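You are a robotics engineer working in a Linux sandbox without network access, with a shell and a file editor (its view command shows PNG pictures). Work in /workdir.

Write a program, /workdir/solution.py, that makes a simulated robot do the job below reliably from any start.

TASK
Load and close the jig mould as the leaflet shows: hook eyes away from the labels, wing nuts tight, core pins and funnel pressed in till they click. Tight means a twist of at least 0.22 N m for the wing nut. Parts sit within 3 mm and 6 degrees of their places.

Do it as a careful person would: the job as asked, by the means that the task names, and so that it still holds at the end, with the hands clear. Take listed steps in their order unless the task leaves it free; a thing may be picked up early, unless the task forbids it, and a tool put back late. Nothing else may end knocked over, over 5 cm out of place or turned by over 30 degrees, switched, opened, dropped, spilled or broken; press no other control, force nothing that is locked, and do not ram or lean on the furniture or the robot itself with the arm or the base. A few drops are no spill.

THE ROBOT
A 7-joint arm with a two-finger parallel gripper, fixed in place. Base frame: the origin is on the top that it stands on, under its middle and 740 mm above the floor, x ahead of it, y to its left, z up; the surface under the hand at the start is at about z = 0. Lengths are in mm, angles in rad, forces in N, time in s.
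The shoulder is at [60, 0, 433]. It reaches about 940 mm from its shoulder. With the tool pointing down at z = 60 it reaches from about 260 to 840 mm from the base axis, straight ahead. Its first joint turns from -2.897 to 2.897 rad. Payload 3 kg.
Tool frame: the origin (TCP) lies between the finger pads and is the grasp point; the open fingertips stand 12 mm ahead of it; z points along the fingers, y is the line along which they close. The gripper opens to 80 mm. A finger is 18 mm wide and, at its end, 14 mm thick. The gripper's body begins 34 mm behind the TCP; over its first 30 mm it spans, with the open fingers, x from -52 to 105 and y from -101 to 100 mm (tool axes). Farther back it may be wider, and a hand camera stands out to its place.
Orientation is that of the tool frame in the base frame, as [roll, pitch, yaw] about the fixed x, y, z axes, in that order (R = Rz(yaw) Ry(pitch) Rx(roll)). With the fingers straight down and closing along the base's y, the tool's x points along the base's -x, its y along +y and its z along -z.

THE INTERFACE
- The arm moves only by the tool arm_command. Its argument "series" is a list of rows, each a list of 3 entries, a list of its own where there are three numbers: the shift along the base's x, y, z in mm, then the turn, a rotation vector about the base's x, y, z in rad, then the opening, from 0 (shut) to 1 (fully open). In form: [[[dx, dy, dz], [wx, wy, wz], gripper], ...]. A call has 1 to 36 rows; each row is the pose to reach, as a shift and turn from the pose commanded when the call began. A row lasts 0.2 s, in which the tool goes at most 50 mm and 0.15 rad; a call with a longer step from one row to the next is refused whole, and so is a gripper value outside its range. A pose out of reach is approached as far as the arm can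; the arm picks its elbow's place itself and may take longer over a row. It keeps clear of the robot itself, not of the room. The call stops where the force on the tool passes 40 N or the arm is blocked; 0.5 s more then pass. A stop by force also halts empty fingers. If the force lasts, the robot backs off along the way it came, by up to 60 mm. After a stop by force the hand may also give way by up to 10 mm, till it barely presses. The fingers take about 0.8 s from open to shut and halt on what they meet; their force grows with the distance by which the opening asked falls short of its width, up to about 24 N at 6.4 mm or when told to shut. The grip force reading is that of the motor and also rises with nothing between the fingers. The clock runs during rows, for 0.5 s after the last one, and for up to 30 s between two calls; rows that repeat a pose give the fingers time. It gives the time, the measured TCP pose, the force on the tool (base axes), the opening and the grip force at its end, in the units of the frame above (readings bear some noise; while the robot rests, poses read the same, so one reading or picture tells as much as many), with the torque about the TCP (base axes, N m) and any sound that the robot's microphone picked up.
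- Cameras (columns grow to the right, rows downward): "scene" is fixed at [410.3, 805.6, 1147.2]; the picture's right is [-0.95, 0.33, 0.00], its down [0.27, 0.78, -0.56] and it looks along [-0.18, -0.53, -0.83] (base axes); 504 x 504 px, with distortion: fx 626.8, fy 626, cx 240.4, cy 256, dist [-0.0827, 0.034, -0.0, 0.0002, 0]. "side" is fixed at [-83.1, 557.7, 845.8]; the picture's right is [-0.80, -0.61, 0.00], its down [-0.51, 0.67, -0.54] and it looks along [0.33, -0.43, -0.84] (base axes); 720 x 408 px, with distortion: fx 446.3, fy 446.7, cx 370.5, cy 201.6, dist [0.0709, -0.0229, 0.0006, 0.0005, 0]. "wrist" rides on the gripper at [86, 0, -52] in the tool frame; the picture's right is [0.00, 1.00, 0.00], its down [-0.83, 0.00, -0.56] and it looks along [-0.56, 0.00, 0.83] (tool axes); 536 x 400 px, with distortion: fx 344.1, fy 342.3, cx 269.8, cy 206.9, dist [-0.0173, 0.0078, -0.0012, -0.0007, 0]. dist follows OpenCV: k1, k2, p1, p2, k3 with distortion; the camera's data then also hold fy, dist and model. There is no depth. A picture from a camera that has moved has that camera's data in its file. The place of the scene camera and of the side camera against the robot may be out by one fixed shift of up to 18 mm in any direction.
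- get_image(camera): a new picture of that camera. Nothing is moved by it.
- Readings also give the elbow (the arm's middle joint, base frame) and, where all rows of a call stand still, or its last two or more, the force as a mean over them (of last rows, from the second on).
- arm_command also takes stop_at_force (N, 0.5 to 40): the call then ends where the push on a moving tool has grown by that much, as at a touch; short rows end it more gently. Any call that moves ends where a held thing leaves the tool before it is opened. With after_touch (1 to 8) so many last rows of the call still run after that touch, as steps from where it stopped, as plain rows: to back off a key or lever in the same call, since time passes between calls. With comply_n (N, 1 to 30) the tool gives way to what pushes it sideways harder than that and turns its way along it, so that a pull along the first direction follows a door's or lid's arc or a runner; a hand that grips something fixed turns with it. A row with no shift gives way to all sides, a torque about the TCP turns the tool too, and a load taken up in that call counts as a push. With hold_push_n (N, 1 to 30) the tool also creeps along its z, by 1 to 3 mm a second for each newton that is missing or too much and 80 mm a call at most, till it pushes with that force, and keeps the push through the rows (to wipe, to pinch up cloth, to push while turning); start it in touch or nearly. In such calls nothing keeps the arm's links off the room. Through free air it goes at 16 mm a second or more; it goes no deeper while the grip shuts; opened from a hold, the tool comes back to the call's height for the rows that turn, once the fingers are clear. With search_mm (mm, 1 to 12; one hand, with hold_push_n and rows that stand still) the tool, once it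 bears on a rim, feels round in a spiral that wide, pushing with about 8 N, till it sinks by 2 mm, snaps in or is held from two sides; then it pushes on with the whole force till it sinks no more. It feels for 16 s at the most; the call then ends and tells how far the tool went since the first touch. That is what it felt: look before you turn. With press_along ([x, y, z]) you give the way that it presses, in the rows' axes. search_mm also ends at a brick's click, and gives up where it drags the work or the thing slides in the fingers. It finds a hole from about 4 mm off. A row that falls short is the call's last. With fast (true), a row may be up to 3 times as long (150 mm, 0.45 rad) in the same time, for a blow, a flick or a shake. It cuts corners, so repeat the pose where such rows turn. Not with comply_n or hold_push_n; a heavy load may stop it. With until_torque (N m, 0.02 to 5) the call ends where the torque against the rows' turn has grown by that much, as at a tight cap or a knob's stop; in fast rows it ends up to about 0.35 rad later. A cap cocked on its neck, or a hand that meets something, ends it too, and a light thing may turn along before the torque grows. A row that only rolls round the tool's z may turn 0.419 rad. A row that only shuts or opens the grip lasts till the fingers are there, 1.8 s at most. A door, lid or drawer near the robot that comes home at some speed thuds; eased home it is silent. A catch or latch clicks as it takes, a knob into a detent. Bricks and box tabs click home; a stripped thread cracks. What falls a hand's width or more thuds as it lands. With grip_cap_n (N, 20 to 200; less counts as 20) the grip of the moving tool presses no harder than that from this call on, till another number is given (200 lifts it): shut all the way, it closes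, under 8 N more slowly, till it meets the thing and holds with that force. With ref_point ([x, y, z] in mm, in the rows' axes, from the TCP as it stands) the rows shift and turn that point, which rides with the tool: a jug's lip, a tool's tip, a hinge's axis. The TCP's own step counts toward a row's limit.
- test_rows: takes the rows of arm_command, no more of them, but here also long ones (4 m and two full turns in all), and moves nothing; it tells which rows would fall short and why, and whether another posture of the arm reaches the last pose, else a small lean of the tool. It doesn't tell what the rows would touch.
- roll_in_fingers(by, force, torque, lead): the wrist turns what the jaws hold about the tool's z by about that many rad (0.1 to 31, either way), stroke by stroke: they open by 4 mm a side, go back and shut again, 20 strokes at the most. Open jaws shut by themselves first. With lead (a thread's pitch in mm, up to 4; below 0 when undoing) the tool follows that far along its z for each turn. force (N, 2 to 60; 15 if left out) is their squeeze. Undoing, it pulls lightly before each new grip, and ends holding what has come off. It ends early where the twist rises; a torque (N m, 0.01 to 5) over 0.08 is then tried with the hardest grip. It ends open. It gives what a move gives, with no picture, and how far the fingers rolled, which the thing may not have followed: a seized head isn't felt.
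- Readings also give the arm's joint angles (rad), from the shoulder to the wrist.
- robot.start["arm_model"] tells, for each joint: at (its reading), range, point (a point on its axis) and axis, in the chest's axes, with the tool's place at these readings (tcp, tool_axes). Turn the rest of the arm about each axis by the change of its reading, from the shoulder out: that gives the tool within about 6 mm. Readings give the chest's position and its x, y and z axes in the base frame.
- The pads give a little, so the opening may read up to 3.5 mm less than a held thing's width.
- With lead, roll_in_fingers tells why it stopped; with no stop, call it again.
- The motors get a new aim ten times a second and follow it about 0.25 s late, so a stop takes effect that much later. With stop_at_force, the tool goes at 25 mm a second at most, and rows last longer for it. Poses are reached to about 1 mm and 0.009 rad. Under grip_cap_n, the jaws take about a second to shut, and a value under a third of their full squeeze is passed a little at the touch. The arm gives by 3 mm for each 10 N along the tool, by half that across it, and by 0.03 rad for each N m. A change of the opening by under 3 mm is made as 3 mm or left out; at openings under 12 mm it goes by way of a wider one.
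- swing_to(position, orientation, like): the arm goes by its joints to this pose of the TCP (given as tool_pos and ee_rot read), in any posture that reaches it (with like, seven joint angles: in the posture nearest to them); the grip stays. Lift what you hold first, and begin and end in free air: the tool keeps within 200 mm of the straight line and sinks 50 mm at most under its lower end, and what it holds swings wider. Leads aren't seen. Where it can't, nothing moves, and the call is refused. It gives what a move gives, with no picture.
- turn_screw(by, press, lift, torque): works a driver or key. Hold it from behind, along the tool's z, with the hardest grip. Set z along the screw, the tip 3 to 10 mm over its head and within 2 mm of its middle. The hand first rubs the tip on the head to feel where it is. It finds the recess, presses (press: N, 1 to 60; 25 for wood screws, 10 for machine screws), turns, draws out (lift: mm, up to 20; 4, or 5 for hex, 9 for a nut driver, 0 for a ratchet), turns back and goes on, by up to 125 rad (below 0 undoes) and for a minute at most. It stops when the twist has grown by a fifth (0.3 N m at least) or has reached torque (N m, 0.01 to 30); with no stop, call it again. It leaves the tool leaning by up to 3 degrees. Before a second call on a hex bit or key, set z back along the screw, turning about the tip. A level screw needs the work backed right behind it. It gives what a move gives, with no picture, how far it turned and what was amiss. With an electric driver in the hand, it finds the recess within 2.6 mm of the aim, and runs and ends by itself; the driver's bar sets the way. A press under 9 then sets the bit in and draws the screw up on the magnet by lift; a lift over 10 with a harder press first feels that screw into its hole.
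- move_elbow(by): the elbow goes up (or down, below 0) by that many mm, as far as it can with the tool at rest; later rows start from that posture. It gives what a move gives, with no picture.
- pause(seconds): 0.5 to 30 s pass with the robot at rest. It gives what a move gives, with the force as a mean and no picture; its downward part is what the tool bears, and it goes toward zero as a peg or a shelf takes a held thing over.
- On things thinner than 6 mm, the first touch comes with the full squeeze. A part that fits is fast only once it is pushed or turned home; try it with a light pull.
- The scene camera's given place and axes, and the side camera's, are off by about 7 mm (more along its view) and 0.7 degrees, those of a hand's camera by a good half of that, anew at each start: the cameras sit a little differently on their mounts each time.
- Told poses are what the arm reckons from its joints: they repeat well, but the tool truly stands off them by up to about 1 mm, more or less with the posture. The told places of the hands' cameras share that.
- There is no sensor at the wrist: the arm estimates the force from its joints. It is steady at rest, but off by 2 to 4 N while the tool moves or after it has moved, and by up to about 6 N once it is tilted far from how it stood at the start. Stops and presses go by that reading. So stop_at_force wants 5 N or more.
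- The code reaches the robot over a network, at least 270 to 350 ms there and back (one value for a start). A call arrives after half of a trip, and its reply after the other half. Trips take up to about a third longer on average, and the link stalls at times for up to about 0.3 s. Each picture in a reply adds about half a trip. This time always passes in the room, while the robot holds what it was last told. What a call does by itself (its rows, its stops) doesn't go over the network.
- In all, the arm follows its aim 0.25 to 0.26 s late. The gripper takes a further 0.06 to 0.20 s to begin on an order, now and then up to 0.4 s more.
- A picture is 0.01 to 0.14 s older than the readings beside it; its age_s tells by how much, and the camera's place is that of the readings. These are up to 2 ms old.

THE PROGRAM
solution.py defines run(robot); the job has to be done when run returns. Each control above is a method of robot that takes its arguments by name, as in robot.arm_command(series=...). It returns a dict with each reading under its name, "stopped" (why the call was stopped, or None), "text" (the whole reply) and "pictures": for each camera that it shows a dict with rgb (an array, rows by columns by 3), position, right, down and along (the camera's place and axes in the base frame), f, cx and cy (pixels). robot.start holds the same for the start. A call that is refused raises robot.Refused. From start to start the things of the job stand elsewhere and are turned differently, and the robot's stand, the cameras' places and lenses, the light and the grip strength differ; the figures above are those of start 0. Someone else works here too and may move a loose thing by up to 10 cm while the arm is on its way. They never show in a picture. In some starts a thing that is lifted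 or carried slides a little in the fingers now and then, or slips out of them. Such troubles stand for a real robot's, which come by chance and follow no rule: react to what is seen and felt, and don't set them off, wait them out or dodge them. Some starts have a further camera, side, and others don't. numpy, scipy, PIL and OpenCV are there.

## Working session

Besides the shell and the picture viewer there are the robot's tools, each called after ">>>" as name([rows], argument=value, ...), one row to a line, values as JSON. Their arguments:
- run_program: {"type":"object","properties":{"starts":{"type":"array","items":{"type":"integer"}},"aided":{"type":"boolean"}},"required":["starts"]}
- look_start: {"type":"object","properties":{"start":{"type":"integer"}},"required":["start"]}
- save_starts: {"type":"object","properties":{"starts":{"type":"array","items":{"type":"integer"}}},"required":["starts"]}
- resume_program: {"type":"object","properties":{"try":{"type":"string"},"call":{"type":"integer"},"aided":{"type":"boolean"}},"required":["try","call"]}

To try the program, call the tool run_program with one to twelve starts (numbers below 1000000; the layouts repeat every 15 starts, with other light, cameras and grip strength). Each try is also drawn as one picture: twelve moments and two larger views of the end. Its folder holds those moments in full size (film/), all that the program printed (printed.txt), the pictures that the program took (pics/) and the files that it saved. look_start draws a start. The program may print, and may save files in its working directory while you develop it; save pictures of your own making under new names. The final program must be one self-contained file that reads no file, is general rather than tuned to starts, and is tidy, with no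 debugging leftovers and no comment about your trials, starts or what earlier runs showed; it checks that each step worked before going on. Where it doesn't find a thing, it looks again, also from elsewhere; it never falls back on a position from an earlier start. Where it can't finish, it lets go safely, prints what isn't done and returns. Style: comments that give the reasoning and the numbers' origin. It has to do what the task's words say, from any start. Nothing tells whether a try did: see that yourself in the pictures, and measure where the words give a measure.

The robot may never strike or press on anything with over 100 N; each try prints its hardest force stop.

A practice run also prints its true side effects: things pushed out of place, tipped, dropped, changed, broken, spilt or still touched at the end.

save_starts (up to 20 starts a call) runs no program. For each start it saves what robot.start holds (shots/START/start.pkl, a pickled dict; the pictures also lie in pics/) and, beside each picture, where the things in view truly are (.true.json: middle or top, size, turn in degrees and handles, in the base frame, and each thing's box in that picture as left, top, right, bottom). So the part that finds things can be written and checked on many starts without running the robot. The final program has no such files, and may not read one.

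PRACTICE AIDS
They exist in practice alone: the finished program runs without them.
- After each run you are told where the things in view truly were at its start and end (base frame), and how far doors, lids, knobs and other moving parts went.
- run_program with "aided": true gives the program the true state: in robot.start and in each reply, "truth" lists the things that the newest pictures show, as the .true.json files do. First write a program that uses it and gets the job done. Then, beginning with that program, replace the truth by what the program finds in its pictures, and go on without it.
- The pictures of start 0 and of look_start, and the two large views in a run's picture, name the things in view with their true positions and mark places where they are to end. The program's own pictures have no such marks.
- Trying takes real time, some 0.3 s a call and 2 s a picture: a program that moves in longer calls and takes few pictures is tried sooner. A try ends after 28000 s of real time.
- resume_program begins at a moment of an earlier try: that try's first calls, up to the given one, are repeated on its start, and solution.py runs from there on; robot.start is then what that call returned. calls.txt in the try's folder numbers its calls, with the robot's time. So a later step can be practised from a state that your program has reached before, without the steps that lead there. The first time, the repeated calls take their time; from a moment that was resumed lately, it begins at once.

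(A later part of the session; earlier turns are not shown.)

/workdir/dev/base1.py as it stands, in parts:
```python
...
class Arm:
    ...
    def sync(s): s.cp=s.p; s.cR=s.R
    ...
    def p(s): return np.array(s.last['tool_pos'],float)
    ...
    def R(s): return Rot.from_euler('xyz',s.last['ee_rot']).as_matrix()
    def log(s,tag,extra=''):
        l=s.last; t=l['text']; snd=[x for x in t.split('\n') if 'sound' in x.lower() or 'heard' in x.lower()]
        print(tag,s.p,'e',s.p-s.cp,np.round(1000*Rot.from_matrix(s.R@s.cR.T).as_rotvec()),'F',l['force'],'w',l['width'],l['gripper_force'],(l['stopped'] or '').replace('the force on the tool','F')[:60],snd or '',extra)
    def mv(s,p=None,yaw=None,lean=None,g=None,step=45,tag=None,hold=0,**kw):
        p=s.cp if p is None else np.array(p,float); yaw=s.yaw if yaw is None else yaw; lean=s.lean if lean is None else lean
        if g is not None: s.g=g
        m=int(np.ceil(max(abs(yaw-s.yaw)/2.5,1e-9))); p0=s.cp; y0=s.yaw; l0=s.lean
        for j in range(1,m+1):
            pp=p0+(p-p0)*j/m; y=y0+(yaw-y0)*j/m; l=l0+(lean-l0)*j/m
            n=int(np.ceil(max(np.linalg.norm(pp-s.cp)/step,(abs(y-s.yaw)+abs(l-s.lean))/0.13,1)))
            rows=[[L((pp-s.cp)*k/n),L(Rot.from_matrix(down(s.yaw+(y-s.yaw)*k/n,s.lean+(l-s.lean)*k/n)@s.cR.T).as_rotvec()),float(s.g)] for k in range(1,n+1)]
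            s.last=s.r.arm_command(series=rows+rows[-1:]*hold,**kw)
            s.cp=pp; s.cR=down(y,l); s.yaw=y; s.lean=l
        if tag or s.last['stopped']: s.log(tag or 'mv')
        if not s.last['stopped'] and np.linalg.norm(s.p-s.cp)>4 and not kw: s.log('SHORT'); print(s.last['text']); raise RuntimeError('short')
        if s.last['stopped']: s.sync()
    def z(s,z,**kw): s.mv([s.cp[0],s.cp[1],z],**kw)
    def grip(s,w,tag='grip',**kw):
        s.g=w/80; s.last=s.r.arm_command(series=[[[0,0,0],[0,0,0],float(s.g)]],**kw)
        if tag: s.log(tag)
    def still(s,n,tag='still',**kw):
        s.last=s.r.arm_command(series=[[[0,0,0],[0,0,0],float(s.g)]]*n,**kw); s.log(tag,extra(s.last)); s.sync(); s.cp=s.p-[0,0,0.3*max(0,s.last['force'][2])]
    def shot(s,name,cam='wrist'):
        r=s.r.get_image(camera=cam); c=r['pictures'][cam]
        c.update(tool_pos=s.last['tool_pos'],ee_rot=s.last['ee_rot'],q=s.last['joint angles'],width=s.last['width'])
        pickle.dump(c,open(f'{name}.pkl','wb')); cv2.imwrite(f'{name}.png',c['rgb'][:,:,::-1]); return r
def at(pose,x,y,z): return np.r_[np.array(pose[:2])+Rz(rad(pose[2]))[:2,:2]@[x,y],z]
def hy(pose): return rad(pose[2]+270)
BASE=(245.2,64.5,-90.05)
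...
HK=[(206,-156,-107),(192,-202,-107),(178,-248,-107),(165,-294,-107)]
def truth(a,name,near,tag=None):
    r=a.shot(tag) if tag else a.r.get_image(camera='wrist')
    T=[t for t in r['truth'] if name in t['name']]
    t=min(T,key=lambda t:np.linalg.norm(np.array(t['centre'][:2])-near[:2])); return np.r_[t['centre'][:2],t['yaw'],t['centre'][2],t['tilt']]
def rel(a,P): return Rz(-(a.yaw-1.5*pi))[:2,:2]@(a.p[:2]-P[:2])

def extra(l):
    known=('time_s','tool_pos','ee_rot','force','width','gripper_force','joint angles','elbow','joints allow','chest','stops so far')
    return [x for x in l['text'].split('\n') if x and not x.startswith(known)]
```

>>> resume_program(try="runs/016_start0", call=348, aided=true)

```text
start 0: the program ran to its end; ended at 682 s after 104 calls; force stops 0; side effects: jm nut1 is still touched; picture: runs/017_start0/film.png
truly, at the start (base frame, mm): mould base middle [245.0, 65.0, 32.0], turned -90.0 degrees; cavity insert middle [176.0, 350.0, 9.0], turned -70.0 degrees; heavy jig hook middle [206.0, -156.0, 19.0], turned -107.0 degrees; cavity insert middle [388.0, 281.0, 9.0], turned -69.0 degrees; heavy jig hook middle [192.0, -202.0, 19.0], turned -107.0 degrees; cavity insert middle [433.0, 347.0, 9.0], turned -102.0 degrees; heavy jig hook middle [178.0, -248.0, 19.0], turned -107.0 degrees; cavity insert middle [162.0, 242.0, 9.0], turned -67.0 degrees; heavy jig hook middle [165.0, -294.0, 19.0], turned -107.0 degrees; dowel pin middle [358.0, -174.0, 27.0], turned -85.0 degrees; dowel pin middle [361.0, -222.0, 27.0], turned -85.0 degrees; mould cover middle [421.0, 62.0, 16.0], turned -87.0 degrees; thick washer middle [190.0, 421.0, 4.0], turned -96.0 degrees; thick washer middle [256.0, 437.0, 4.0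], turned -118.0 degrees; wing nut middle [314.0, 334.0, 11.0], turned -49.0 degrees; wing nut middle [335.0, 413.0, 11.0], turned -106.0 degrees
truly, at the end (base frame, mm): mould base middle [245.0, 65.0, 32.0], turned -90.0 degrees; cavity insert middle [245.0, 41.0, 28.0], turned -90.0 degrees; cavity insert middle [245.0, -7.0, 27.0], turned -91.0 degrees; dowel pin middle [269.0, -49.0, 34.0], turned -84.0 degrees; dowel pin middle [268.0, 178.0, 34.0], turned -81.0 degrees; mould cover middle [244.0, 64.0, 54.0], turned -90.0 degrees; thick washer middle [137.0, 450.0, 4.0], turned -96.0 degrees; thick washer middle [225.0, -49.0, 50.0], turned -113.0 degrees; wing nut middle [314.0, 334.0, 11.0], turned -49.0 degrees; wing nut middle [225.0, -48.0, 66.0], turned -113.0 degrees; core pin middle [303.0, -179.0, 21.0], turned -86.0 degrees; core pin middle [307.0, -227.0, 21.0], turned -86.0 degrees; core pin middle [310.0, -275.0, 21.0], turned -86.0 degrees; core pin middle [314.0, -322.0, 21.0], turned -86.0 degrees; pouring funnel middle [367.0, -294.0, 23.0], turned -85.0 degrees; hook rest middle [188.0, -226.0, 9.0], turned -107.0 degrees
rque grew by the amount asked; the commanded pose is now the measured one ['torque: [0.15, -0.02, -0.01]', 'stopped in row 4: the torque grew by the amount asked; the commanded pose is now the measured one'] [225. -48.  19.  69.   0.]
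turned 22.173500628110588
mv [224.8 -48.4  72.5] e [-0.3   0.08  0.17] [  1.  -2. 725.] F [0.2, -0.3, 1.0] w 15.2 24.1 stopped in row 4: the torque grew by the amount asked; the c  
8 stopped in row 4: the torque grew by the amount asked; the commanded pose is now the measured one ['torque: [0.05, 0.14, 0.1]', 'stopped in row 4: the torque grew by the amount asked; the commanded pose is now the measured one'] [225. -48.   0.  69.   0.]
turned 18.449058498522035
11 [(36.9, 0.0, -0.16), (14.4, -0.29, -0.01), (15.2, -0.24, 0.1), (14.4, 0.02, -0.14), (36.9, -0.04, 0.06), (14.4, -0.01, -0.18)] [225. -48. 169.  69.   0.] 580.3
mv [224.9 -48.   71.4] e [-0.2   0.48  0.32] [ -0.   0. 166.] F [-0.8, -0.2, 0.9] w 14.4 24.9 stopped in row 9: the torque grew by the amount asked; the c  
14 stopped in row 9: the torque grew by the amount asked; the commanded pose is now the measured one ['torque: [-0.18, -0.02, -0.17]', 'stopped in row 9: the torque grew by the amount asked; the commanded pose is now the measured one'] [225. -48.  -6.  68.   0.]
turned 50.47758175102551
mv [225.4 -48.   70.9] e [0.3  0.48 0.02] [  2.   1. 723.] F [-0.7, -0.4, 0.8] w 14.4 23.7 stopped in row 4: the torque grew by the amount asked; the c  
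15 stopped in row 4: the torque grew by the amount asked; the commanded pose is now the measured one ['torque: [-0.04, -0.23, -0.01]', 'stopped in row 4: the torque grew by the amount asked; the commanded pose is now the measured one'] [225. -48. -23.  68.   0.]
turned 18.564015066929166
17 [(14.4, 0.02, -0.08), (37.2, -0.14, -0.25), (14.4, -0.17, -0.17), (14.4, -0.25, -0.01), (14.4, -0.08, -0.02), (37.2, -0.05, -0.04)] [ 225.  -48. -124.   68.    0.] 631.7
mv [224.8 -48.1  69.6] e [-0.3   0.38  0.1 ] [  2.   1. 161.] F [1.0, -0.3, 2.5] w 36.9 23.9 stopped in row 9: the torque grew by the amount asked; the c  
23 stopped in row 9: the torque grew by the amount asked; the commanded pose is now the measured one ['torque: [0.04, 0.06, 0.23]', 'stopped in row 9: the torque grew by the amount asked; the commanded pose is now the measured one'] [ 225.  -48. -113.   66.    0.]
turned 50.76424315328142
[(14.4, -0.11, -0.1), (14.4, -0.12, -0.01), (37.2, -0.04, -0.19), (14.4, 0.02, -0.03), (14.4, -0.09, 0.01), (37.2, -0.05, 0.23)]
```

```bash
cd /workdir; tail -1 runs/017_start0/calls.txt; cat dev/base1.py > solution.py; cat >> solution.py <<'E'
def run(robot):
    a=Arm(robot)
    Y0=pi+0.35; S=rad(60); z=69.5
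    def steps(n,d):
        for j in range(n):
            a.mv(yaw=a.yaw-rad(d)); l=a.last; t=truth(a,'nut',a.p); b=truth(a,'mould cover',a.p)
            print(round(np.degrees(Y0-a.yaw)),'T',l['torque'][2],'e',round(1000*Rot.from_matrix(a.R@a.cR.T).as_rotvec()[2]),'w',l['width'],'nut',t[2:4],b[:4],extra(l)[1:])
    steps(5,4)
    for k in range(2):
        a.grip(50,tag=None); a.mv(at(BASE,113,-20,z),Y0); print('open',a.last['torque'][2],truth(a,'nut',a.p)[2]); a.grip(0,tag=None); print('shut',a.last['torque'][2],a.last['width'],truth(a,'nut',a.p)[2])
        steps(9,8)
E
```

```text
452 681.9 s get_image
```

>>> resume_program(try="runs/017_start0", call=452, aided=true)

```text
start 0: the program ran to its end; ended at 746 s after 79 calls; force stops 0; side effects: jm nut1 is still touched; picture: runs/018_start0/film.png
truly, at the start (base frame, mm): mould base middle [245.0, 65.0, 32.0], turned -90.0 degrees; cavity insert middle [176.0, 350.0, 9.0], turned -70.0 degrees; heavy jig hook middle [206.0, -156.0, 19.0], turned -107.0 degrees; cavity insert middle [388.0, 281.0, 9.0], turned -69.0 degrees; heavy jig hook middle [192.0, -202.0, 19.0], turned -107.0 degrees; cavity insert middle [433.0, 347.0, 9.0], turned -102.0 degrees; heavy jig hook middle [178.0, -248.0, 19.0], turned -107.0 degrees; cavity insert middle [162.0, 242.0, 9.0], turned -67.0 degrees; heavy jig hook middle [165.0, -294.0, 19.0], turned -107.0 degrees; dowel pin middle [358.0, -174.0, 27.0], turned -85.0 degrees; dowel pin middle [361.0, -222.0, 27.0], turned -85.0 degrees; mould cover middle [421.0, 62.0, 16.0], turned -87.0 degrees; thick washer middle [190.0, 421.0, 4.0], turned -96.0 degrees; thick washer middle [256.0, 437.0, 4.0], turned -118.0 degrees; wing nut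 middle [314.0, 334.0, 11.0], turned -49.0 degrees; wing nut middle [335.0, 413.0, 11.0], turned -106.0 degrees
truly, at the end (base frame, mm): mould base middle [245.0, 65.0, 32.0], turned -90.0 degrees; dowel pin middle [269.0, -49.0, 34.0], turned -84.0 degrees; dowel pin middle [268.0, 178.0, 34.0], turned -81.0 degrees; mould cover middle [244.0, 64.0, 54.0], turned -90.0 degrees; thick washer middle [137.0, 450.0, 4.0], turned -96.0 degrees; thick washer middle [225.0, -49.0, 50.0], turned -113.0 degrees; wing nut middle [314.0, 334.0, 11.0], turned -49.0 degrees; wing nut middle [225.0, -48.0, 66.0], turned 105.0 degrees; core pin middle [303.0, -179.0, 21.0], turned -86.0 degrees; core pin middle [307.0, -227.0, 21.0], turned -86.0 degrees; core pin middle [310.0, -275.0, 21.0], turned -86.0 degrees; core pin middle [314.0, -322.0, 21.0], turned -86.0 degrees; pouring funnel middle [367.0, -294.0, 23.0], turned -85.0 degrees; hook rest middle [188.0, -226.0, 9.0], turned -107.0 degrees; pin holder middle [338.0, -246.0, 9.0], turned -86.0 degrees; jig mould leaflet middle [602.0, 130.0, 133.0], turned -88.0 degrees
55 T 0.11 e 9 w 36.9 nut [-117.   66.] [244.  64. -90.  54.] []
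59 T -0.01 e 7 w 36.9 nut [-121.   66.] [244.  64. -90.  54.] []
63 T 0.05 e 8 w 36.9 nut [-125.   66.] [244.  64. -90.  54.] []
67 T -0.05 e 6 w 36.9 nut [-129.   66.] [244.  64. -90.  54.] []
71 T 0.05 e 10 w 36.9 nut [-133.   66.] [244.  64. -90.  54.] []
open -0.04 -132.0
shut 0.02 14.4 -133.0
8 T 0.0 e 3 w 14.4 nut [-141.   66.] [244.  64. -90.  54.] []
16 T -0.01 e 6 w 14.4 nut [-149.   66.] [244.  64. -90.  54.] []
24 T 0.04 e 6 w 14.4 nut [-158.   66.] [244.  64. -90.  54.] []
32 T 0.14 e 3 w 14.4 nut [-166.   66.] [244.  64. -90.  54.] []
40 T 0.03 e 6 w 14.4 nut [-174.   66.] [244.  64. -90.  54.] []
48 T 0.02 e 7 w 14.4 nut [177.  66.] [244.  64. -90.  54.] []
56 T -0.07 e 4 w 14.4 nut [169.  66.] [244.  64. -90.  54.] []
64 T -0.13 e 10 w 14.4 nut [161.  66.] [244.  64. -90.  54.] []
72 T -0.25 e 5 w 14.4 nut [153.  66.] [244.  64. -90.  54.] []
open -0.19 153.0
shut -0.13 14.4 172.0
8 T -0.17 e 8 w 14.4 nut [168.  66.] [244.  64. -90.  54.] []
16 T -0.14 e 8 w 14.4 nut [160.  66.] [244.  64. -90.  54.] []
24 T 0.0 e 8 w 14.4 nut [153.  66.] [244.  64. -90.  54.] []
32 T 0.0 e 5 w 14.4 nut [145.  66.] [244.  64. -90.  54.] []
40 T -0.05 e 8 w 14.4 nut [137.  66.] [244.  64. -90.  54.] []
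48 T 0.15 e 6 w 14.4 nut [129.  66.] [244.  64. -90.  54.] []
56 T 0.06 e 6 w 14.4 nut [121.  66.] [244.  64. -90.  54.] []
64 T -0.04 e 8 w 14.4 nut [113.  66.] [244.  64. -90.  54.] []
72 T 0.06 e 6 w 14.4 nut [105.  66.] [244.  64. -90.  54.] []
```

```bash
cd /workdir; tail -1 runs/018_start0/calls.txt; cat dev/base1.py > solution.py; cat >> solution.py <<'E'
def run(robot):
    a=Arm(robot)
    Y0=pi+0.35; S=rad(60); z=69.0; big=0
    for k in range(14):
        a.grip(50,tag=None); a.mv(at(BASE,113,-20,z),Y0); o=a.last['torque'][2]; n0=truth(a,'nut',a.p)[2]; a.grip(0,tag=None); s=f"open {o} {n0} shut {a.last['torque'][2]} w{a.last['width']} {truth(a,'nut',a.p)[2]} |"
        for j in range(5):
            a.mv(yaw=a.yaw-rad(12)); l=a.last; s+=f" {l['torque'][2]}/{round(1000*Rot.from_matrix(a.R@a.cR.T).as_rotvec()[2])}/{l['width']}"+''.join(extra(l)[1:])
            if l['torque'][2]>0.35: big+=1; s+=f"[{truth(a,'nut',a.p)[2]}]"
        print(s,truth(a,'nut',a.p)[2:4],truth(a,'mould cover',a.p)[:4])
        if big>9: break
E
```

```text
531 745.9 s get_image
```

>>> resume_program(try="runs/018_start0", call=531, aided=true)

```text
start 0: the program crashed; ended at 941 s after 168 calls; force stops 0; side effects: jm nut1 is still touched; picture: runs/019_start0/film.png
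truly, at the start (base frame, mm): mould base middle [245.0, 65.0, 32.0], turned -90.0 degrees; cavity insert middle [176.0, 350.0, 9.0], turned -70.0 degrees; heavy jig hook middle [206.0, -156.0, 19.0], turned -107.0 degrees; cavity insert middle [388.0, 281.0, 9.0], turned -69.0 degrees; heavy jig hook middle [192.0, -202.0, 19.0], turned -107.0 degrees; cavity insert middle [433.0, 347.0, 9.0], turned -102.0 degrees; heavy jig hook middle [178.0, -248.0, 19.0], turned -107.0 degrees; cavity insert middle [162.0, 242.0, 9.0], turned -67.0 degrees; heavy jig hook middle [165.0, -294.0, 19.0], turned -107.0 degrees; dowel pin middle [358.0, -174.0, 27.0], turned -85.0 degrees; dowel pin middle [361.0, -222.0, 27.0], turned -85.0 degrees; mould cover middle [421.0, 62.0, 16.0], turned -87.0 degrees; thick washer middle [190.0, 421.0, 4.0], turned -96.0 degrees; thick washer middle [256.0, 437.0, 4.0], turned -118.0 degrees; wing nut middle [314.0, 334.0, 11.0], turned -49.0 degrees; wing nut middle [335.0, 413.0, 11.0], turned -106.0 degrees
truly, at the end (base frame, mm): mould base middle [245.0, 64.0, 32.0], turned -95.0 degrees; cavity insert middle [243.0, 40.0, 28.0], turned -95.0 degrees; cavity insert middle [239.0, -8.0, 27.0], turned -95.0 degrees; dowel pin middle [259.0, -51.0, 34.0], turned -88.0 degrees; dowel pin middle [278.0, 175.0, 34.0], turned -86.0 degrees; mould cover middle [245.0, 63.0, 57.0], turned -95.0 degrees; thick washer middle [137.0, 450.0, 4.0], turned -96.0 degrees; thick washer middle [216.0, -47.0, 48.0], turned -119.0 degrees; wing nut middle [314.0, 334.0, 11.0], turned -49.0 degrees; wing nut middle [216.0, -47.0, 63.0], turned 57.0 degrees; core pin middle [303.0, -179.0, 21.0], turned -86.0 degrees; core pin middle [307.0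, -227.0, 21.0], turned -86.0 degrees; core pin middle [310.0, -275.0, 21.0], turned -86.0 degrees; core pin middle [314.0, -322.0, 21.0], turned -86.0 degrees; pouring funnel middle [367.0, -294.0, 23.0], turned -85.0 degrees; hook rest middle [188.0, -226.0, 9.0], turned -107.0 degrees
4.4 [165.  65.] [244.  64. -90.  54.]
open 0.11 165.0 shut 0.03 w14.4 173.0 | -0.07/2/14.4 -0.18/3/14.4 -0.17/6/14.4 0.01/5/14.4 -0.02/1/14.4 [117.  65.] [244.  64. -90.  54.]
open -0.19 117.0 shut -0.18 w37.2 117.0 | -0.08/-2/37.2 -0.01/3/37.2 -0.02/-1/37.2 -0.07/-1/37.2 -0.08/4/37.2 [57. 65.] [244.  64. -90.  54.]
open 0.2 57.0 shut 0.22 w14.4 47.0 | 0.11/6/14.4 -0.18/1/14.4 -0.12/4/14.4 -0.01/-2/14.4 0.0/4/14.4 [-15.  64.] [244.  64. -90.  54.]
open -0.04 -15.0 shut -0.08 w14.4 -7.0 | 0.07/-3/14.4 0.07/1/14.4 -0.06/1/14.4 -0.01/3/14.4 -0.01/2/14.4 [-63.  64.] [244.  64. -90.  54.]
open 0.02 -63.0 shut 0.0 w37.2 -63.0 | 0.02/-1/37.2 0.16/4/37.2 0.14/-3/37.2 0.21/4/37.2 0.04/2/37.2 [-123.   64.] [244.  64. -90.  54.]
open -0.11 -123.0 shut -0.07 w14.4 -132.0 | -0.08/4/14.4 0.0/1/14.4 0.03/4/14.4 -0.15/3/14.4 -0.03/6/14.4 [168.  64.] [244.  64. -90.  55.]
open 0.06 168.0 shut 0.03 w14.4 171.0 | 0.04/4/14.4 0.01/1/14.4 -0.04/6/14.4 -0.19/1/14.4 -0.11/4/14.4 [118.  64.] [245.  63. -90.  56.]
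open -0.09 118.0 shut -0.08 w37.2 118.0 | 0.06/4/37.2 0.15/3/37.2 0.14/1/37.2 0.17/5/37.2 0.19/6/36.9 [62. 63.] [245.  63. -90.  57.]
SHORT [226.4 -54.8  68.3] e [ 1.3  -6.32 -0.7 ] [-11.   3.   2.] F [-2.6, -15.7, 0.3] w 11.4 24.2   
time_s: 940.5
tool_pos: [226.4, -54.8, 68.3]
ee_rot: [3.131, -0.005, -0.695]
force: [-2.6, -15.7, 0.3]
torque: [0.01, 0.06, 0.2]
width: 11.4
gripper_force: 24.2
joint angles: [-1.196, 0.56, 0.403, 2.862, -2.41, 0.332, -0.859]
elbow: [174.8, -204.1, 660.0]
joints allow a turn about the tool's z of: [0.175, -1.047]
chest position: [-0.2, 0.1, 433.0]
chest axes: [[1.0, 0.0, 0.0], [0.0, 1.0, 0.0], [0.0, 0.0, 1.0]]
stops so far: 2, the hardest at 455 N
Traceback (most recent call last):
  File "solution.py", line 64, in run
    a.mv(yaw=a.yaw-rad(12)); l=a.last; s+=f" {l['torque'][2]}/{round(1000*Rot.from_matrix(a.R@a.cR.T).as_rotvec()[2])}/{l['width']}"+''.join(extra(l)[1:])
    ~~~~^^^^^^^^^^^^^^^^^^^
  File "solution.py", line 32, in mv
    if not s.last['stopped'] and np.linalg.norm(s.p-s.cp)>4 and not kw: s.log('SHORT'); print(s.last['text']); raise RuntimeError('short')
                                                                                                               ^^^^^^^^^^^^^^^^^^^^^^^^^^^
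RuntimeError: short
```

```bash
cd /workdir; python3 - <<'E'
s=open('dev/base1.py').read()
s=s.replace("        if s.last['stopped']: s.sync()","""        if s.last['stopped']:
            if 'torque' in s.last['stopped']: s.sync(); s.yaw+=(np.arctan2(-s.R[0,1],s.R[1,1])-s.yaw+pi)%(2*pi)-pi
            else: s.cp=np.r_[s.cp[:2],s.p[2]]""")
s=s.replace("s.sync(); s.cp=s.p-[0,0,0.3*max(0,s.last['force'][2])]","s.cp=np.r_[s.cp[:2],s.p[2]-0.3*max(0,s.last['force'][2])]")
s=s.replace("np.linalg.norm(s.p-s.cp)>4 and","np.linalg.norm(s.p-s.cp)>8 and")
s+='''
DW=[(357.94,-174.2,-90),(361.75,-222.09,-90)]
CV=(420.96,61.42,-86.83)
WS=[(189.74,420.63,-90),(256,437,-90)]
NT=[(313.8,333.83,-49),(334.7,412.72,-106)]
def fine(a,p):
    a.mv(p); a.cp=a.p if np.linalg.norm(a.p-a.cp)>1.2 else a.cp
'''
open('dev/base1.py','w').write(s)
E
cat dev/base1.py > solution.py; cat >> solution.py <<'E'
def run(robot):
    a=Arm(robot)
    for k in (1,2):
        a.mv(at(BASE,(k-1.5)*48,-8,80),g=12/80); a.z(55); a.z(40,step=2,stop_at_force=6); a.still(12,hold_push_n=28,tag='ins'); a.z(80); a.sync()
    for k in range(4):
        a.mv([260,-120,95],g=16/80); a.mv(at(HK[k],-9,6.5,60),hy(HK[k])); P=truth(a,'hook',np.array(HK[k]))
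        a.mv(at(P,-9,6.5,40)); a.z(28.5,step=5)
        a.grip(0,tag=None); a.z(95)
        x=(k-1.5)*48
        a.mv([260,-120,95]); a.mv(at(BASE,x-9,6,95),hy(BASE)); a.z(60); r=rel(a,truth(a,'hook',a.p,f'h{k}e')); print('inhand',r)
        a.mv(at(BASE,x-9.3,r[1]-3,53))
        a.z(45,step=2,stop_at_force=6); a.grip(12,tag=None); a.z(75); a.mv(a.cp+[0,0,15],g=0.6); print(truth(a,'hook',a.p,f'h{k}g'))
    a.mv([280,0,95],g=1); a.shot('hooksA'); a.mv([280,130,95]); a.shot('hooksB')
    for k in range(2):
        P=DW[k]; s=(1,-1)[k]
        a.mv([300,-120,110],g=30/80); a.mv(at(P,0,0,90),hy(P)); a.z(55); a.z(44,step=5); a.grip(0,tag=None); a.z(75,step=8); a.z(115)
        a.mv(at(BASE,s*113,24,115),hy(BASE)); a.z(75); a.z(68)
        a.z(40,step=2,stop_at_force=8); a.still(15,hold_push_n=28)
        a.grip(20,tag=None); a.z(75); a.sync(); a.mv(at(BASE,s*113,24,75),g=0,hold=3); a.z(55,step=2,stop_at_force=6); a.still(10,hold_push_n=30); a.z(110); a.sync(); print(truth(a,'dowel',a.p,f'd{k}g'))
    a.mv(at(CV,0,-10,110),hy(CV),g=56/80); a.z(50); a.z(25,step=4,stop_at_force=8); a.grip(0,tag=None); a.z(40,step=5); a.z(110,step=25)
    a.mv(at(BASE,0,-10,110),hy(BASE),step=25); a.z(96,step=5,tag='cover over')
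    a.z(55,step=2,stop_at_force=8,tag='cin'); a.still(15,hold_push_n=10,comply_n=2); print(truth(a,'cover',a.p))
    a.grip(50,tag=None); a.z(110); a.sync(); print(truth(a,'cover',a.p))
    for k in range(2):
        s=(-1,1)[k]
        a.mv([280,280,110],g=40/80); a.mv(at(WS[k],0,0,110),hy(WS[k])); P=truth(a,'washer',np.array(WS[k])); P[2]=-90; a.mv(at(P,0,0,70)); a.z(30); a.z(14.5,step=4); a.grip(0); a.z(110)
        a.mv([280,280,110]); a.mv([300,180,110]); a.mv([300,at(BASE,s*113,-20,0)[1],110]); a.mv(at(BASE,s*113,-20,110),hy(BASE)); a.z(90); a.z(82)
        a.z(55,step=2,stop_at_force=6,tag='win')
        a.grip(34,tag=None); a.z(110); print(truth(a,'washer',a.p,f'w{k}g')); a.mv([300,a.cp[1],110]); a.mv([300,180,110])
E
```

```text
(no output)
```

>>> resume_program(try="runs/010_start0", call=102, aided=true)

```text
start 0: the program ran to its end; ended at 398 s after 174 calls; force stops 4, the hardest at 455 N; side effects: none; picture: runs/020_start0/film.png
truly, at the start (base frame, mm): mould base middle [245.0, 65.0, 32.0], turned -90.0 degrees; cavity insert middle [176.0, 350.0, 9.0], turned -70.0 degrees; heavy jig hook middle [206.0, -156.0, 19.0], turned -107.0 degrees; cavity insert middle [388.0, 281.0, 9.0], turned -69.0 degrees; heavy jig hook middle [192.0, -202.0, 19.0], turned -107.0 degrees; cavity insert middle [433.0, 347.0, 9.0], turned -102.0 degrees; heavy jig hook middle [178.0, -248.0, 19.0], turned -107.0 degrees; cavity insert middle [162.0, 242.0, 9.0], turned -67.0 degrees; heavy jig hook middle [165.0, -294.0, 19.0], turned -107.0 degrees; dowel pin middle [358.0, -174.0, 27.0], turned -85.0 degrees; dowel pin middle [361.0, -222.0, 27.0], turned -85.0 degrees; mould cover middle [421.0, 62.0, 16.0], turned -87.0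 degrees; thick washer middle [190.0, 421.0, 4.0], turned -96.0 degrees; thick washer middle [256.0, 437.0, 4.0], turned -118.0 degrees; wing nut middle [314.0, 334.0, 11.0], turned -49.0 degrees; wing nut middle [335.0, 413.0, 11.0], turned -106.0 degrees
truly, at the end (base frame, mm): mould base middle [245.0, 65.0, 32.0], turned -90.0 degrees; cavity insert middle [245.0, 137.0, 27.0], turned -90.0 degrees; heavy jig hook middle [243.0, 137.0, 35.0], turned -90.0 degrees; cavity insert middle [245.0, 89.0, 27.0], turned -90.0 degrees; cavity insert middle [245.0, 41.0, 27.0], turned -90.0 degrees; cavity insert middle [245.0, -7.0, 27.0], turned -91.0 degrees; dowel pin middle [269.0, -48.0, 34.0], turned -83.0 degrees; dowel pin middle [269.0, 178.0, 34.0], turned -85.0 degrees; mould cover middle [245.0, 65.0, 52.0], turned -90.0 degrees; thick washer middle [137.0, 450.0, 4.0], turned -96.0 degrees; thick washer middle [224.0, -48.0, 50.0], turned -114.0 degrees; wing nut middle [314.0, 334.0, 11.0], turned -49.0 degrees; wing nut middle [335.0, 413.0, 11.0], turned -106.0 degrees; core pin middle [303.0, -178.0, 21.0], turned -86.0 degrees; core pin middle [307.0, -226.0, 21.0], turned -86.0 degrees; core pin middle [311.0, -274.0, 21.0], turned -86.0 degrees
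, 0.8] w 11.0 24.5 stopped in row 6: F changed by as much as was asked; the com  
still [269.1 -48.   47.1] e [ -0.     0.52 -15.4 ] [-1. -0.  6.] F [-1.2, -0.8, 29.6] w 11.4 23.8   ['mean force: [-1.11, -0.22, 20.09]', 'torque: [0.12, -0.17, -0.08]']
mv [268.4 -48.5  66.2] e [-0.7   0.02 11.2 ] [-4.  2.  4.] F [-1.4, 0.5, 1.6] w 0.0 16.6 stopped in row 7: F changed by as much as was asked; the com  
still [268.5 -48.4  66. ] e [-0.6   0.12 -0.2 ] [-2. -0.  4.] F [-2.1, -2.0, 30.9] w 0.0 16.8   ['mean force: [-2.13, -1.81, 28.05]', 'torque: [-0.09, -0.26, -0.08]']
[269. -48. -83.  34.   0.]
mv [269.2 178.2  58.3] e [-0.1   0.72 18.3 ] [ 2. -2. -1.] F [-0.9, -1.6, -0.9] w 11.0 24.2 stopped in row 7: F changed by as much as was asked; the com  
still [268.9 178.2  47.3] e [ -0.4    0.72 -11.  ] [ 2. -2. -2.] F [-0.4, 0.0, 0.4] w 11.4 24.1 stopped in row 9: F passed its limit at 40 N (the readings a  ['mean force: [0.31, 0.32, 15.11]', 'torque: [0.02, -0.14, -0.15]', 'stopped in row 9: the force on the tool passed its limit at 40 N (the readings are from after the stop); the commanded pose is now the measured one']
mv [269.2 178.   66.2] e [-0.1   0.52 11.2 ] [ 2. -2. -2.] F [-0.1, 0.9, 1.2] w 0.0 18.6 stopped in row 7: F changed by as much as was asked; the com  
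still [269.1 178.3  66. ] e [-0.2   0.82 -0.2 ] [ 4. -4. -2.] F [-0.1, -2.8, 31.3] w 0.0 18.9   ['mean force: [-0.08, -2.44, 28.0]', 'torque: [-0.09, -0.16, -0.25]']
[269. 178. -85.  34.   0.]
cover over [236.   64.9  97. ] e [0.8  0.39 1.  ] [-5.  3.  1.] F [-0.6, -0.9, -4.4] w 31.9 24.3   
cin [235.8  65.   62.2] e [0.6  0.49 7.2 ] [-5.  3.  1.] F [-0.3, -1.0, -4.5] w 31.9 23.8 stopped in row 20: F changed by as much as was asked; the co  
still [235.7  64.8  61.8] e [ 0.5   0.29 -0.4 ] [-2.  0.  1.] F [-0.5, -1.9, 3.5] w 31.9 23.9   ['mean force: [-0.42, -1.64, 4.15]', 'torque: [0.2, -0.02, -0.14]']
[245.  65. -90.  53.   1.]
[245.  65. -90.  52.   1.]
grip [189.7 421.8  14.7] e [-0.3  0.8  0.2] [-1.  0.  0.] F [0.2, 0.2, 1.7] w 0.0 19.2   
win [224.6 178.3  75.8] e [-0.7   0.78 20.8 ] [-2.  0.  1.] F [-0.4, -1.2, 1.3] w 0.0 0.0 stopped in row 5: F passed its limit at 40 N (the readings a  
[ 256.  437. -118.    4.    0.]
grip [255.6 438.1  14.2] e [-0.4  1.1 -0.3] [-2.  0.  0.] F [-0.6, -0.5, 0.1] w 19.8 23.6   
win [224.4 -47.7  60.4] e [-0.7   0.78  5.4 ] [-2.  0.  1.] F [0.1, -0.1, 1.3] w 19.8 23.9 stopped in row 13: F changed by as much as was asked; the co  
[ 224.  -48. -114.   50.    1.]
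```

```bash
cd /workdir; head -16 runs/020_start0/printed.txt | cut -c1-120; tail -1 runs/020_start0/calls.txt; cat dev/base1.py > solution.py; cat >> solution.py <<'E'
def strokes(a,s,Y0,S,n,z,out=4):
    for k in range(n):
        a.mv(at(BASE,s*113,-20,z),Y0); a.grip(0,tag=None)
        a.mv(yaw=Y0-S); a.grip(50,tag=None); z=max(z-1.25*S/2/pi,68.5)
    print('after',n,truth(a,'nut',a.p),truth(a,'mould cover',a.p)); return z
def run(robot):
    a=Arm(robot)
    P=(137,450,-90); s=-1
    a.mv([280,280,110],g=40/80); a.mv(at(P,0,0,70)); a.z(30); a.z(14.5,step=4); a.grip(0); a.z(110)
    a.mv([280,280,110]); a.mv(at(BASE,s*113,-20,110),hy(BASE)); a.z(90); a.z(82)
    a.z(55,step=1.5,stop_at_force=6,tag='win'); a.grip(34,tag=None); a.z(110); print(truth(a,'washer',a.p))
    for k,s,Y0,S,n in ((0,1,pi+0.35,pi/3,30),(1,-1,pi+pi/2,pi,10)):
        P=NT[k]
        a.mv([280,280,110],pi,g=40/80); a.mv(at(P,0,0,70),hy(P)-pi/2); a.z(36); a.z(14.5,step=4); a.grip(0); a.z(110)
        a.mv([280,280,110],hy(BASE)); a.mv([300,180,110]); a.mv([300,at(BASE,s*113,-20,0)[1],110]); a.mv(at(BASE,s*113,-20,110),Y0); a.z(90); a.z(82,tag='over')
        a.z(70,step=1.5,stop_at_force=6,tag='nin'); a.shot(f'n{k}a'); print(truth(a,'nut',a.p))
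        a.mv(yaw=Y0-S,hold_push_n=5); a.log('first'); a.grip(50,tag=None); a.cp[2]=a.p[2]
        strokes(a,s,Y0,S,n,75.5); a.shot(f'n{k}b'); a.z(110); a.mv(yaw=pi); a.mv([300,a.cp[1],110]); a.shot(f'n{k}c');  a.mv([300,180,110])
E
```

```text
mv [237.7  88.1  49.1] e [ 0.48 -0.41  9.1 ] [ 1. -0.  4.] F [-0.2, 0.8, -0.3] w 11.4 0.0 stopped in row 6: F changed by
ins [237.9  88.1  47.9] e [ 0.68 -0.41 -1.2 ] [ 1. -2.  4.] F [4.4, -3.8, 27.0] w 11.4 0.1   ['mean force: [4.1, -3.28, 
mv [237.4  40.7  49.3] e [0.22 0.19 9.3 ] [-1.  0. -3.] F [-0.8, -1.5, 0.7] w 11.4 0.1 stopped in row 5: F changed by as
ins [237.6  40.5  48.8] e [ 0.42 -0.01 -0.5 ] [-0. -5. -5.] F [0.7, -4.1, 27.4] w 11.4 0.0   ['mean force: [0.53, -4.13,
inhand [-8.61  7.39]
mv [250.1 145.9  48.2] e [0.44 0.1  3.2 ] [-2. -2.  3.] F [-1.1, -0.5, -0.5] w 0.8 23.7 stopped in row 4: F changed by a
[243. 137. -90.  35.   0.]
inhand [-9.41  6.59]
mv [248.8  97.7  48.3] e [-0.02 -0.1   3.3 ] [-2.  0.  1.] F [0.1, -0.4, 0.8] w 0.8 23.9 stopped in row 4: F changed by 
[242.  88. -90.  35.   0.]
inhand [-9.31  6.49]
mv [248.7  49.6  48.7] e [ 0.02 -0.2   3.7 ] [-4. -2.  5.] F [-1.8, -1.4, 2.1] w 0.8 24.2 stopped in row 4: F changed by
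[242.  41. -90.  35.   1.]
inhand [-9.21  7.49]
mv [248.9   2.   48. ] e [-0.74  0.2   3.  ] [-4. -0.  4.] F [-0.5, -2.4, 0.2] w 0.8 24.1 stopped in row 4: F changed by
[242.  -7. -90.  35.   0.]
276 398.2 s arm_command
```

>>> resume_program(try="runs/020_start0", call=276, aided=true)

```text
start 0: the program ran to its end; ended at 915 s after 245 calls; force stops 2, the hardest at 40 N; side effects: none; picture: runs/021_start0/film.png
truly, at the start (base frame, mm): mould base middle [245.0, 65.0, 32.0], turned -90.0 degrees; cavity insert middle [176.0, 350.0, 9.0], turned -70.0 degrees; heavy jig hook middle [206.0, -156.0, 19.0], turned -107.0 degrees; cavity insert middle [388.0, 281.0, 9.0], turned -69.0 degrees; heavy jig hook middle [192.0, -202.0, 19.0], turned -107.0 degrees; cavity insert middle [433.0, 347.0, 9.0], turned -102.0 degrees; heavy jig hook middle [178.0, -248.0, 19.0], turned -107.0 degrees; cavity insert middle [162.0, 242.0, 9.0], turned -67.0 degrees; heavy jig hook middle [165.0, -294.0, 19.0], turned -107.0 degrees; dowel pin middle [358.0, -174.0, 27.0], turned -85.0 degrees; dowel pin middle [361.0, -222.0, 27.0], turned -85.0 degrees; mould cover middle [421.0, 62.0, 16.0], turned -87.0 degrees; thick washer middle [190.0, 421.0, 4.0], turned -96.0 degrees; thick washer middle [256.0, 437.0, 4.0], turned -118.0 degrees; wing nut middle [314.0, 334.0, 11.0], turned -49.0 degrees; wing nut middle [335.0, 413.0, 11.0], turned -106.0 degrees
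truly, at the end (base frame, mm): mould base middle [245.0, 65.0, 32.0], turned -90.0 degrees; cavity insert middle [246.0, 137.0, 27.0], turned -90.0 degrees; heavy jig hook middle [243.0, 136.0, 35.0], turned -90.0 degrees; cavity insert middle [245.0, 89.0, 27.0], turned -90.0 degrees; cavity insert middle [246.0, 41.0, 27.0], turned -90.0 degrees; cavity insert middle [245.0, -7.0, 27.0], turned -91.0 degrees; dowel pin middle [269.0, -48.0, 34.0], turned -83.0 degrees; dowel pin middle [270.0, 178.0, 34.0], turned -85.0 degrees; mould cover middle [246.0, 64.0, 52.0], turned -90.0 degrees; thick washer middle [225.0, 178.0, 50.0], turned -96.0 degrees; thick washer middle [225.0, -48.0, 50.0], turned -113.0 degrees; wing nut middle [225.0, -48.0, 66.0], turned -15.0 degrees; wing nut middle [225.0, 178.0, 66.0], turned 45.0 degrees; core pin middle [303.0, -178.0, 21.0], turned -86.0 degrees; core pin middle [307.0, -226.0, 21.0], turned -86.0 degrees; core pin middle [311.0, -274.0, 21.0], turned -86.0 degrees
grip [136.1 450.8  15.2] e [-0.9  0.8  0.7] [-0. -0. -2.] F [-0.1, 0.2, 0.8] w 20.9 23.5   
win [224.4 178.1  61.2] e [-0.9   0.58  6.2 ] [ 1. -0.  1.] F [-0.5, -0.4, 4.4] w 20.9 23.7 stopped in row 16: F changed by as much as was asked; the co  
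[225. 178. -96.  50.   1.]
grip [312.7 334.5  14.3] e [-1.1   0.67 -0.2 ] [ 3.  4. -2.] F [-1.5, -1.6, 1.6] w 15.2 24.0   
over [224.5 -47.6  81.9] e [-0.6   0.88 -0.1 ] [-1. -1. -5.] F [-0.3, 0.2, 0.5] w 15.2 24.2   
nin [224.5 -47.9  75.8] e [-0.6   0.58  5.8 ] [-1. -1. -3.] F [-1.1, -0.6, -2.5] w 15.2 23.7 stopped in row 6: F changed by as much as was asked; the com  
[225. -48.  20.  72.   0.]
first [224.6 -47.3  75.5] e [-0.5   1.18 -0.3 ] [-1.  4. -3.] F [-0.3, 0.3, 4.7] w 15.2 24.1   
after 30 [225. -48. -15.  66.   0.] [245.  64. -90.  52.   0.]
grip [333.3 413.4  13.4] e [-1.4   0.68 -1.1 ] [-1. -3. -4.] F [-0.1, -0.1, 1.6] w 15.2 24.1   
over [224.2 177.7  80.6] e [-1.1   0.18 -1.4 ] [ 0. -2.  0.] F [-0.1, 0.8, -0.4] w 15.2 23.7   
nin [224.9 178.3  75.2] e [-0.4   0.78  5.2 ] [ 2. -2.  0.] F [-0.9, 0.0, 3.1] w 15.2 24.2 stopped in row 5: F changed by as much as was asked; the com  
[225. 178.  90.  72.   0.]
first [225.2 177.9  74.4] e [-0.1   0.38 -0.8 ] [-0. -2. -3.] F [3.1, -1.9, 5.3] w 15.2 24.1   
after 10 [225. 178.  45.  66.   0.] [246.  64. -90.  52.   0.]
```

```bash
cd /workdir; tail -1 runs/021_start0/calls.txt; cat dev/base1.py > solution.py; cat >> solution.py <<'E'
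def run(robot):
    a=Arm(robot); big=0
    s=-1; n=truth(a,'nut',at(BASE,s*113,-20,0)); Y0=rad(n[2])+pi; Y0=(Y0-pi)%pi+pi; z=68.5
    a.mv(at(BASE,s*113,-20,110),Y0,g=50/80); a.z(z,step=10)
    for k in range(4):
        a.grip(50,tag=None); a.mv(at(BASE,s*113,-20,z),Y0); a.grip(0,tag=None); t=f"shut {a.last['torque'][2]} w{a.last['width']} |"
        for j in range(12):
            a.mv(yaw=a.yaw-rad(15)); l=a.last; n=truth(a,'nut',a.p); t+=f" {l['torque'][2]}/{(n[2]-np.degrees(a.yaw)+90)%180-90:.0f}"+''.join(extra(l)[1:])
            if abs((n[2]-np.degrees(a.yaw)+90)%180-90)>8: big+=1; t+=f"(w{l['width']} {l['force']} {truth(a,'mould cover',a.p)[:4]})"
            if big>4: break
        print(t,n[2:4],truth(a,'mould cover',a.p))
        if big>4: break
E
```

```text
521 915.3 s arm_command
```

>>> resume_program(try="runs/021_start0", call=521, aided=true)

```text
start 0: the program ran to its end; ended at 945 s after 34 calls; force stops 0; side effects: jm nut1 is still touched; picture: runs/022_start0/film.png
truly, at the start (base frame, mm): mould base middle [245.0, 65.0, 32.0], turned -90.0 degrees; cavity insert middle [176.0, 350.0, 9.0], turned -70.0 degrees; heavy jig hook middle [206.0, -156.0, 19.0], turned -107.0 degrees; cavity insert middle [388.0, 281.0, 9.0], turned -69.0 degrees; heavy jig hook middle [192.0, -202.0, 19.0], turned -107.0 degrees; cavity insert middle [433.0, 347.0, 9.0], turned -102.0 degrees; heavy jig hook middle [178.0, -248.0, 19.0], turned -107.0 degrees; cavity insert middle [162.0, 242.0, 9.0], turned -67.0 degrees; heavy jig hook middle [165.0, -294.0, 19.0], turned -107.0 degrees; dowel pin middle [358.0, -174.0, 27.0], turned -85.0 degrees; dowel pin middle [361.0, -222.0, 27.0], turned -85.0 degrees; mould cover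 middle [421.0, 62.0, 16.0], turned -87.0 degrees; thick washer middle [190.0, 421.0, 4.0], turned -96.0 degrees; thick washer middle [256.0, 437.0, 4.0], turned -118.0 degrees; wing nut middle [314.0, 334.0, 11.0], turned -49.0 degrees; wing nut middle [335.0, 413.0, 11.0], turned -106.0 degrees
truly, at the end (base frame, mm): mould base middle [245.0, 65.0, 32.0], turned -90.0 degrees; dowel pin middle [269.0, -48.0, 34.0], turned -83.0 degrees; dowel pin middle [270.0, 178.0, 34.0], turned -85.0 degrees; mould cover middle [246.0, 64.0, 52.0], turned -90.0 degrees; thick washer middle [225.0, 178.0, 50.0], turned -96.0 degrees; thick washer middle [225.0, -48.0, 50.0], turned -113.0 degrees; wing nut middle [225.0, -48.0, 66.0], turned -15.0 degrees; wing nut middle [225.0, 178.0, 65.0], turned -50.0 degrees; core pin middle [303.0, -178.0, 21.0], turned -86.0 degrees; core pin middle [307.0, -226.0, 21.0], turned -86.0 degrees; core pin middle [311.0, -274.0, 21.0], turned -86.0 degrees; core pin middle [314.0, -322.0, 21.0], turned -86.0 degrees; pouring funnel middle [367.0, -294.0, 23.0], turned -85.0 degrees; jig mould leaflet middle [602.0, 130.0, 133.0], turned -88.0 degrees; powder tube middle [215.0, 585.0, 31.0], turned -90.0 degrees; hook rest middle [188.0, -226.0, 9.0], turned -107.0 degrees
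shut 0.11 w15.2 | 0.07/0 0.08/0 -0.04/0 0.04/0 0.06/0 0.01/0 -0.1/10out of reach, approached as far as the arm can: row 2 (row 2: the arm would meet the robot's body; short by 0.0 mm and 0.087 rad)(w15.2 [-0.9, 3.7, 0.9] [246.  64. -90.  52.]) -0.13/25out of reach, approached as far as the arm can: row 1 (row 1: the arm would meet the robot's body; short by 0.0 mm and 0.087 rad)(w15.2 [-0.8, 4.0, 0.8] [246.  64. -90.  52.]) -0.12/40out of reach, approached as far as the arm can: row 1 (row 1: the arm would meet the robot's body; short by 0.0 mm and 0.087 rad)(w15.2 [-0.8, 3.9, 0.9] [246.  64. -90.  52.]) -0.16/55out of reach, approached as far as the arm can: row 1 (row 1: the arm would meet the robot's body; short by 0.0 mm and 0.087 rad)(w15.2 [-0.6, 4.1, 0.9] [246.  64. -90.  52.]) -0.13/70out of reach, approached as far as the arm can: row 1 (row 1: the arm would meet the robot's body; short by 0.0 mm and 0.087 rad)(w15.2 [-0.8, 4.2, 0.8] [246.  64. -90.  52.]) [-50.  65.] [246.  64. -90.  52.   0.]
```

```bash
cd /workdir; tail -1 runs/022_start0/calls.txt; cat dev/base1.py > solution.py; cat >> solution.py <<'E'
def run(robot):
    a=Arm(robot); big=0
    s=-1; Y0=rad(220); z=69.5
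    for k in range(6):
        a.grip(50,tag=None); a.mv(at(BASE,s*113,-20,z),Y0); a.grip(0,tag=None); t=f"shut {a.last['torque'][2]} w{a.last['width']} |"; n0=truth(a,'nut',a.p)[2]-np.degrees(a.yaw)
        for j in range(9):
            a.mv(yaw=a.yaw-rad(10)); l=a.last; n=truth(a,'nut',a.p); d=(n[2]-np.degrees(a.yaw)-n0+90)%180-90; t+=f" {l['torque'][2]}/{d:.0f}"+''.join(extra(l)[1:])[:40]
            if abs(d)>5: big+=1; t+=f"(w{l['width']} {l['force']} {truth(a,'mould cover',a.p)[:4]})"
            if big>6: break
        print(t,n[2:4],truth(a,'mould cover',a.p))
        if big>6: break
E
```

```text
555 944.9 s get_image
```

>>> resume_program(try="runs/022_start0", call=555, aided=true)

```text
start 0: the program ran to its end; ended at 1039 s after 95 calls; force stops 0; side effects: jm nut1 is still touched; picture: runs/023_start0/film.png
truly, at the start (base frame, mm): mould base middle [245.0, 65.0, 32.0], turned -90.0 degrees; cavity insert middle [176.0, 350.0, 9.0], turned -70.0 degrees; heavy jig hook middle [206.0, -156.0, 19.0], turned -107.0 degrees; cavity insert middle [388.0, 281.0, 9.0], turned -69.0 degrees; heavy jig hook middle [192.0, -202.0, 19.0], turned -107.0 degrees; cavity insert middle [433.0, 347.0, 9.0], turned -102.0 degrees; heavy jig hook middle [178.0, -248.0, 19.0], turned -107.0 degrees; cavity insert middle [162.0, 242.0, 9.0], turned -67.0 degrees; heavy jig hook middle [165.0, -294.0, 19.0], turned -107.0 degrees; dowel pin middle [358.0, -174.0, 27.0], turned -85.0 degrees; dowel pin middle [361.0, -222.0, 27.0], turned -85.0 degrees; mould cover middle [421.0, 62.0, 16.0], turned -87.0 degrees; thick washer middle [190.0, 421.0, 4.0], turned -96.0 degrees; thick washer middle [256.0, 437.0, 4.0], turned -118.0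 degrees; wing nut middle [314.0, 334.0, 11.0], turned -49.0 degrees; wing nut middle [335.0, 413.0, 11.0], turned -106.0 degrees
truly, at the end (base frame, mm): mould base middle [245.0, 65.0, 32.0], turned -90.0 degrees; cavity insert middle [246.0, 137.0, 27.0], turned -90.0 degrees; dowel pin middle [269.0, -49.0, 34.0], turned -83.0 degrees; dowel pin middle [270.0, 178.0, 34.0], turned -85.0 degrees; mould cover middle [246.0, 65.0, 52.0], turned -90.0 degrees; thick washer middle [225.0, 178.0, 50.0], turned -96.0 degrees; thick washer middle [225.0, -48.0, 51.0], turned -114.0 degrees; wing nut middle [225.0, -48.0, 66.0], turned -15.0 degrees; wing nut middle [226.0, 178.0, 64.0], turned 3.0 degrees; core pin middle [303.0, -178.0, 21.0], turned -86.0 degrees; core pin middle [307.0, -226.0, 21.0], turned -86.0 degrees; core pin middle [311.0, -274.0, 21.0], turned -86.0 degrees; core pin middle [314.0, -322.0, 21.0], turned -86.0 degrees; pouring funnel middle [367.0, -294.0, 23.0], turned -85.0 degrees; jig mould leaflet middle [602.0, 130.0, 133.0], turned -88.0 degrees; powder tube middle [215.0, 585.0, 31.0], turned -90.0 degrees
shut 0.03 w37.2 | 0.07/0 0.01/0 -0.05/0 -0.1/-0 -0.09/-0 0.07/-0 0.12/-0 0.19/-0 0.19/-0 [-139.   65.] [246.  64. -90.  52.   0.]
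shut 0.08 w15.2 | 0.04/0 0.0/0 -0.07/1 -0.1/1 0.01/1 -0.07/1 0.0/2 0.02/3 -0.01/3 [134.  65.] [246.  64. -90.  52.   0.]
shut -0.01 w37.2 | 0.12/-1 0.1/-0 0.04/-0 0.1/-0 -0.05/-1 -0.01/-0 0.08/-0 0.1/-0 0.08/-0 [45. 64.] [246.  64. -90.  52.   0.]
shut 0.05 w15.2 | -0.05/10(w14.8 [-3.2, 1.0, 1.2] [246.  64. -90.  52.]) -0.04/19(w14.4 [-2.5, 5.4, 1.2] [246.  64. -90.  52.]) 0.08/21(w14.4 [-3.1, 2.9, 2.0] [246.  64. -90.  52.]) 0.12/23(w14.4 [-4.8, 5.2, -0.1] [246.  64. -90.  52.]) 0.43/27(w15.2 [-0.9, 3.4, -0.9] [246.  64. -90.  52.]) 0.43/29(w15.6 [-2.0, 3.9, 0.9] [246.  64. -90.  52.]) 0.49/30(w15.6 [-0.6, 7.8, 0.1] [246.  65. -90.  52.]) [ 4. 64.] [246.  65. -90.  52.   0.]
```

```bash
cd /workdir; tail -1 runs/023_start0/calls.txt; cat dev/base1.py > solution.py; cat >> solution.py <<'E'
def run(robot):
    a=Arm(robot); big=0
    s=-1; z=69.5
    for k in range(3):
        a.grip(50,tag=None); n=truth(a,'nut',a.p); Y0=rad(n[2]%90+180); Y0-=pi/2*(Y0>rad(245)); a.mv(np.r_[n[:2],z],Y0); T=[]
        for i in range(3): a.mv(yaw=Y0+0.02*(1-i%2)); T.append(a.last['torque'][2])
        a.mv(yaw=Y0); a.grip(0,tag=None); t=f"{T} shut {a.last['torque'][2]} w{a.last['width']} |"; n0=truth(a,'nut',a.p)[2]-np.degrees(a.yaw)
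        for j in range(10):
            a.mv(yaw=a.yaw-rad(5)); l=a.last; n=truth(a,'nut',a.p); d=(n[2]-np.degrees(a.yaw)-n0+90)%180-90; t+=f" {l['torque'][2]}/{d:.0f}/{l['width']}/{round(1000*Rot.from_matrix(a.R@a.cR.T).as_rotvec()[2])}"+''.join(extra(l)[1:])[:40]
        print(t,n[2:4],truth(a,'mould cover',a.p),l['force'])
E
```

```text
650 1038.8 s get_image
```

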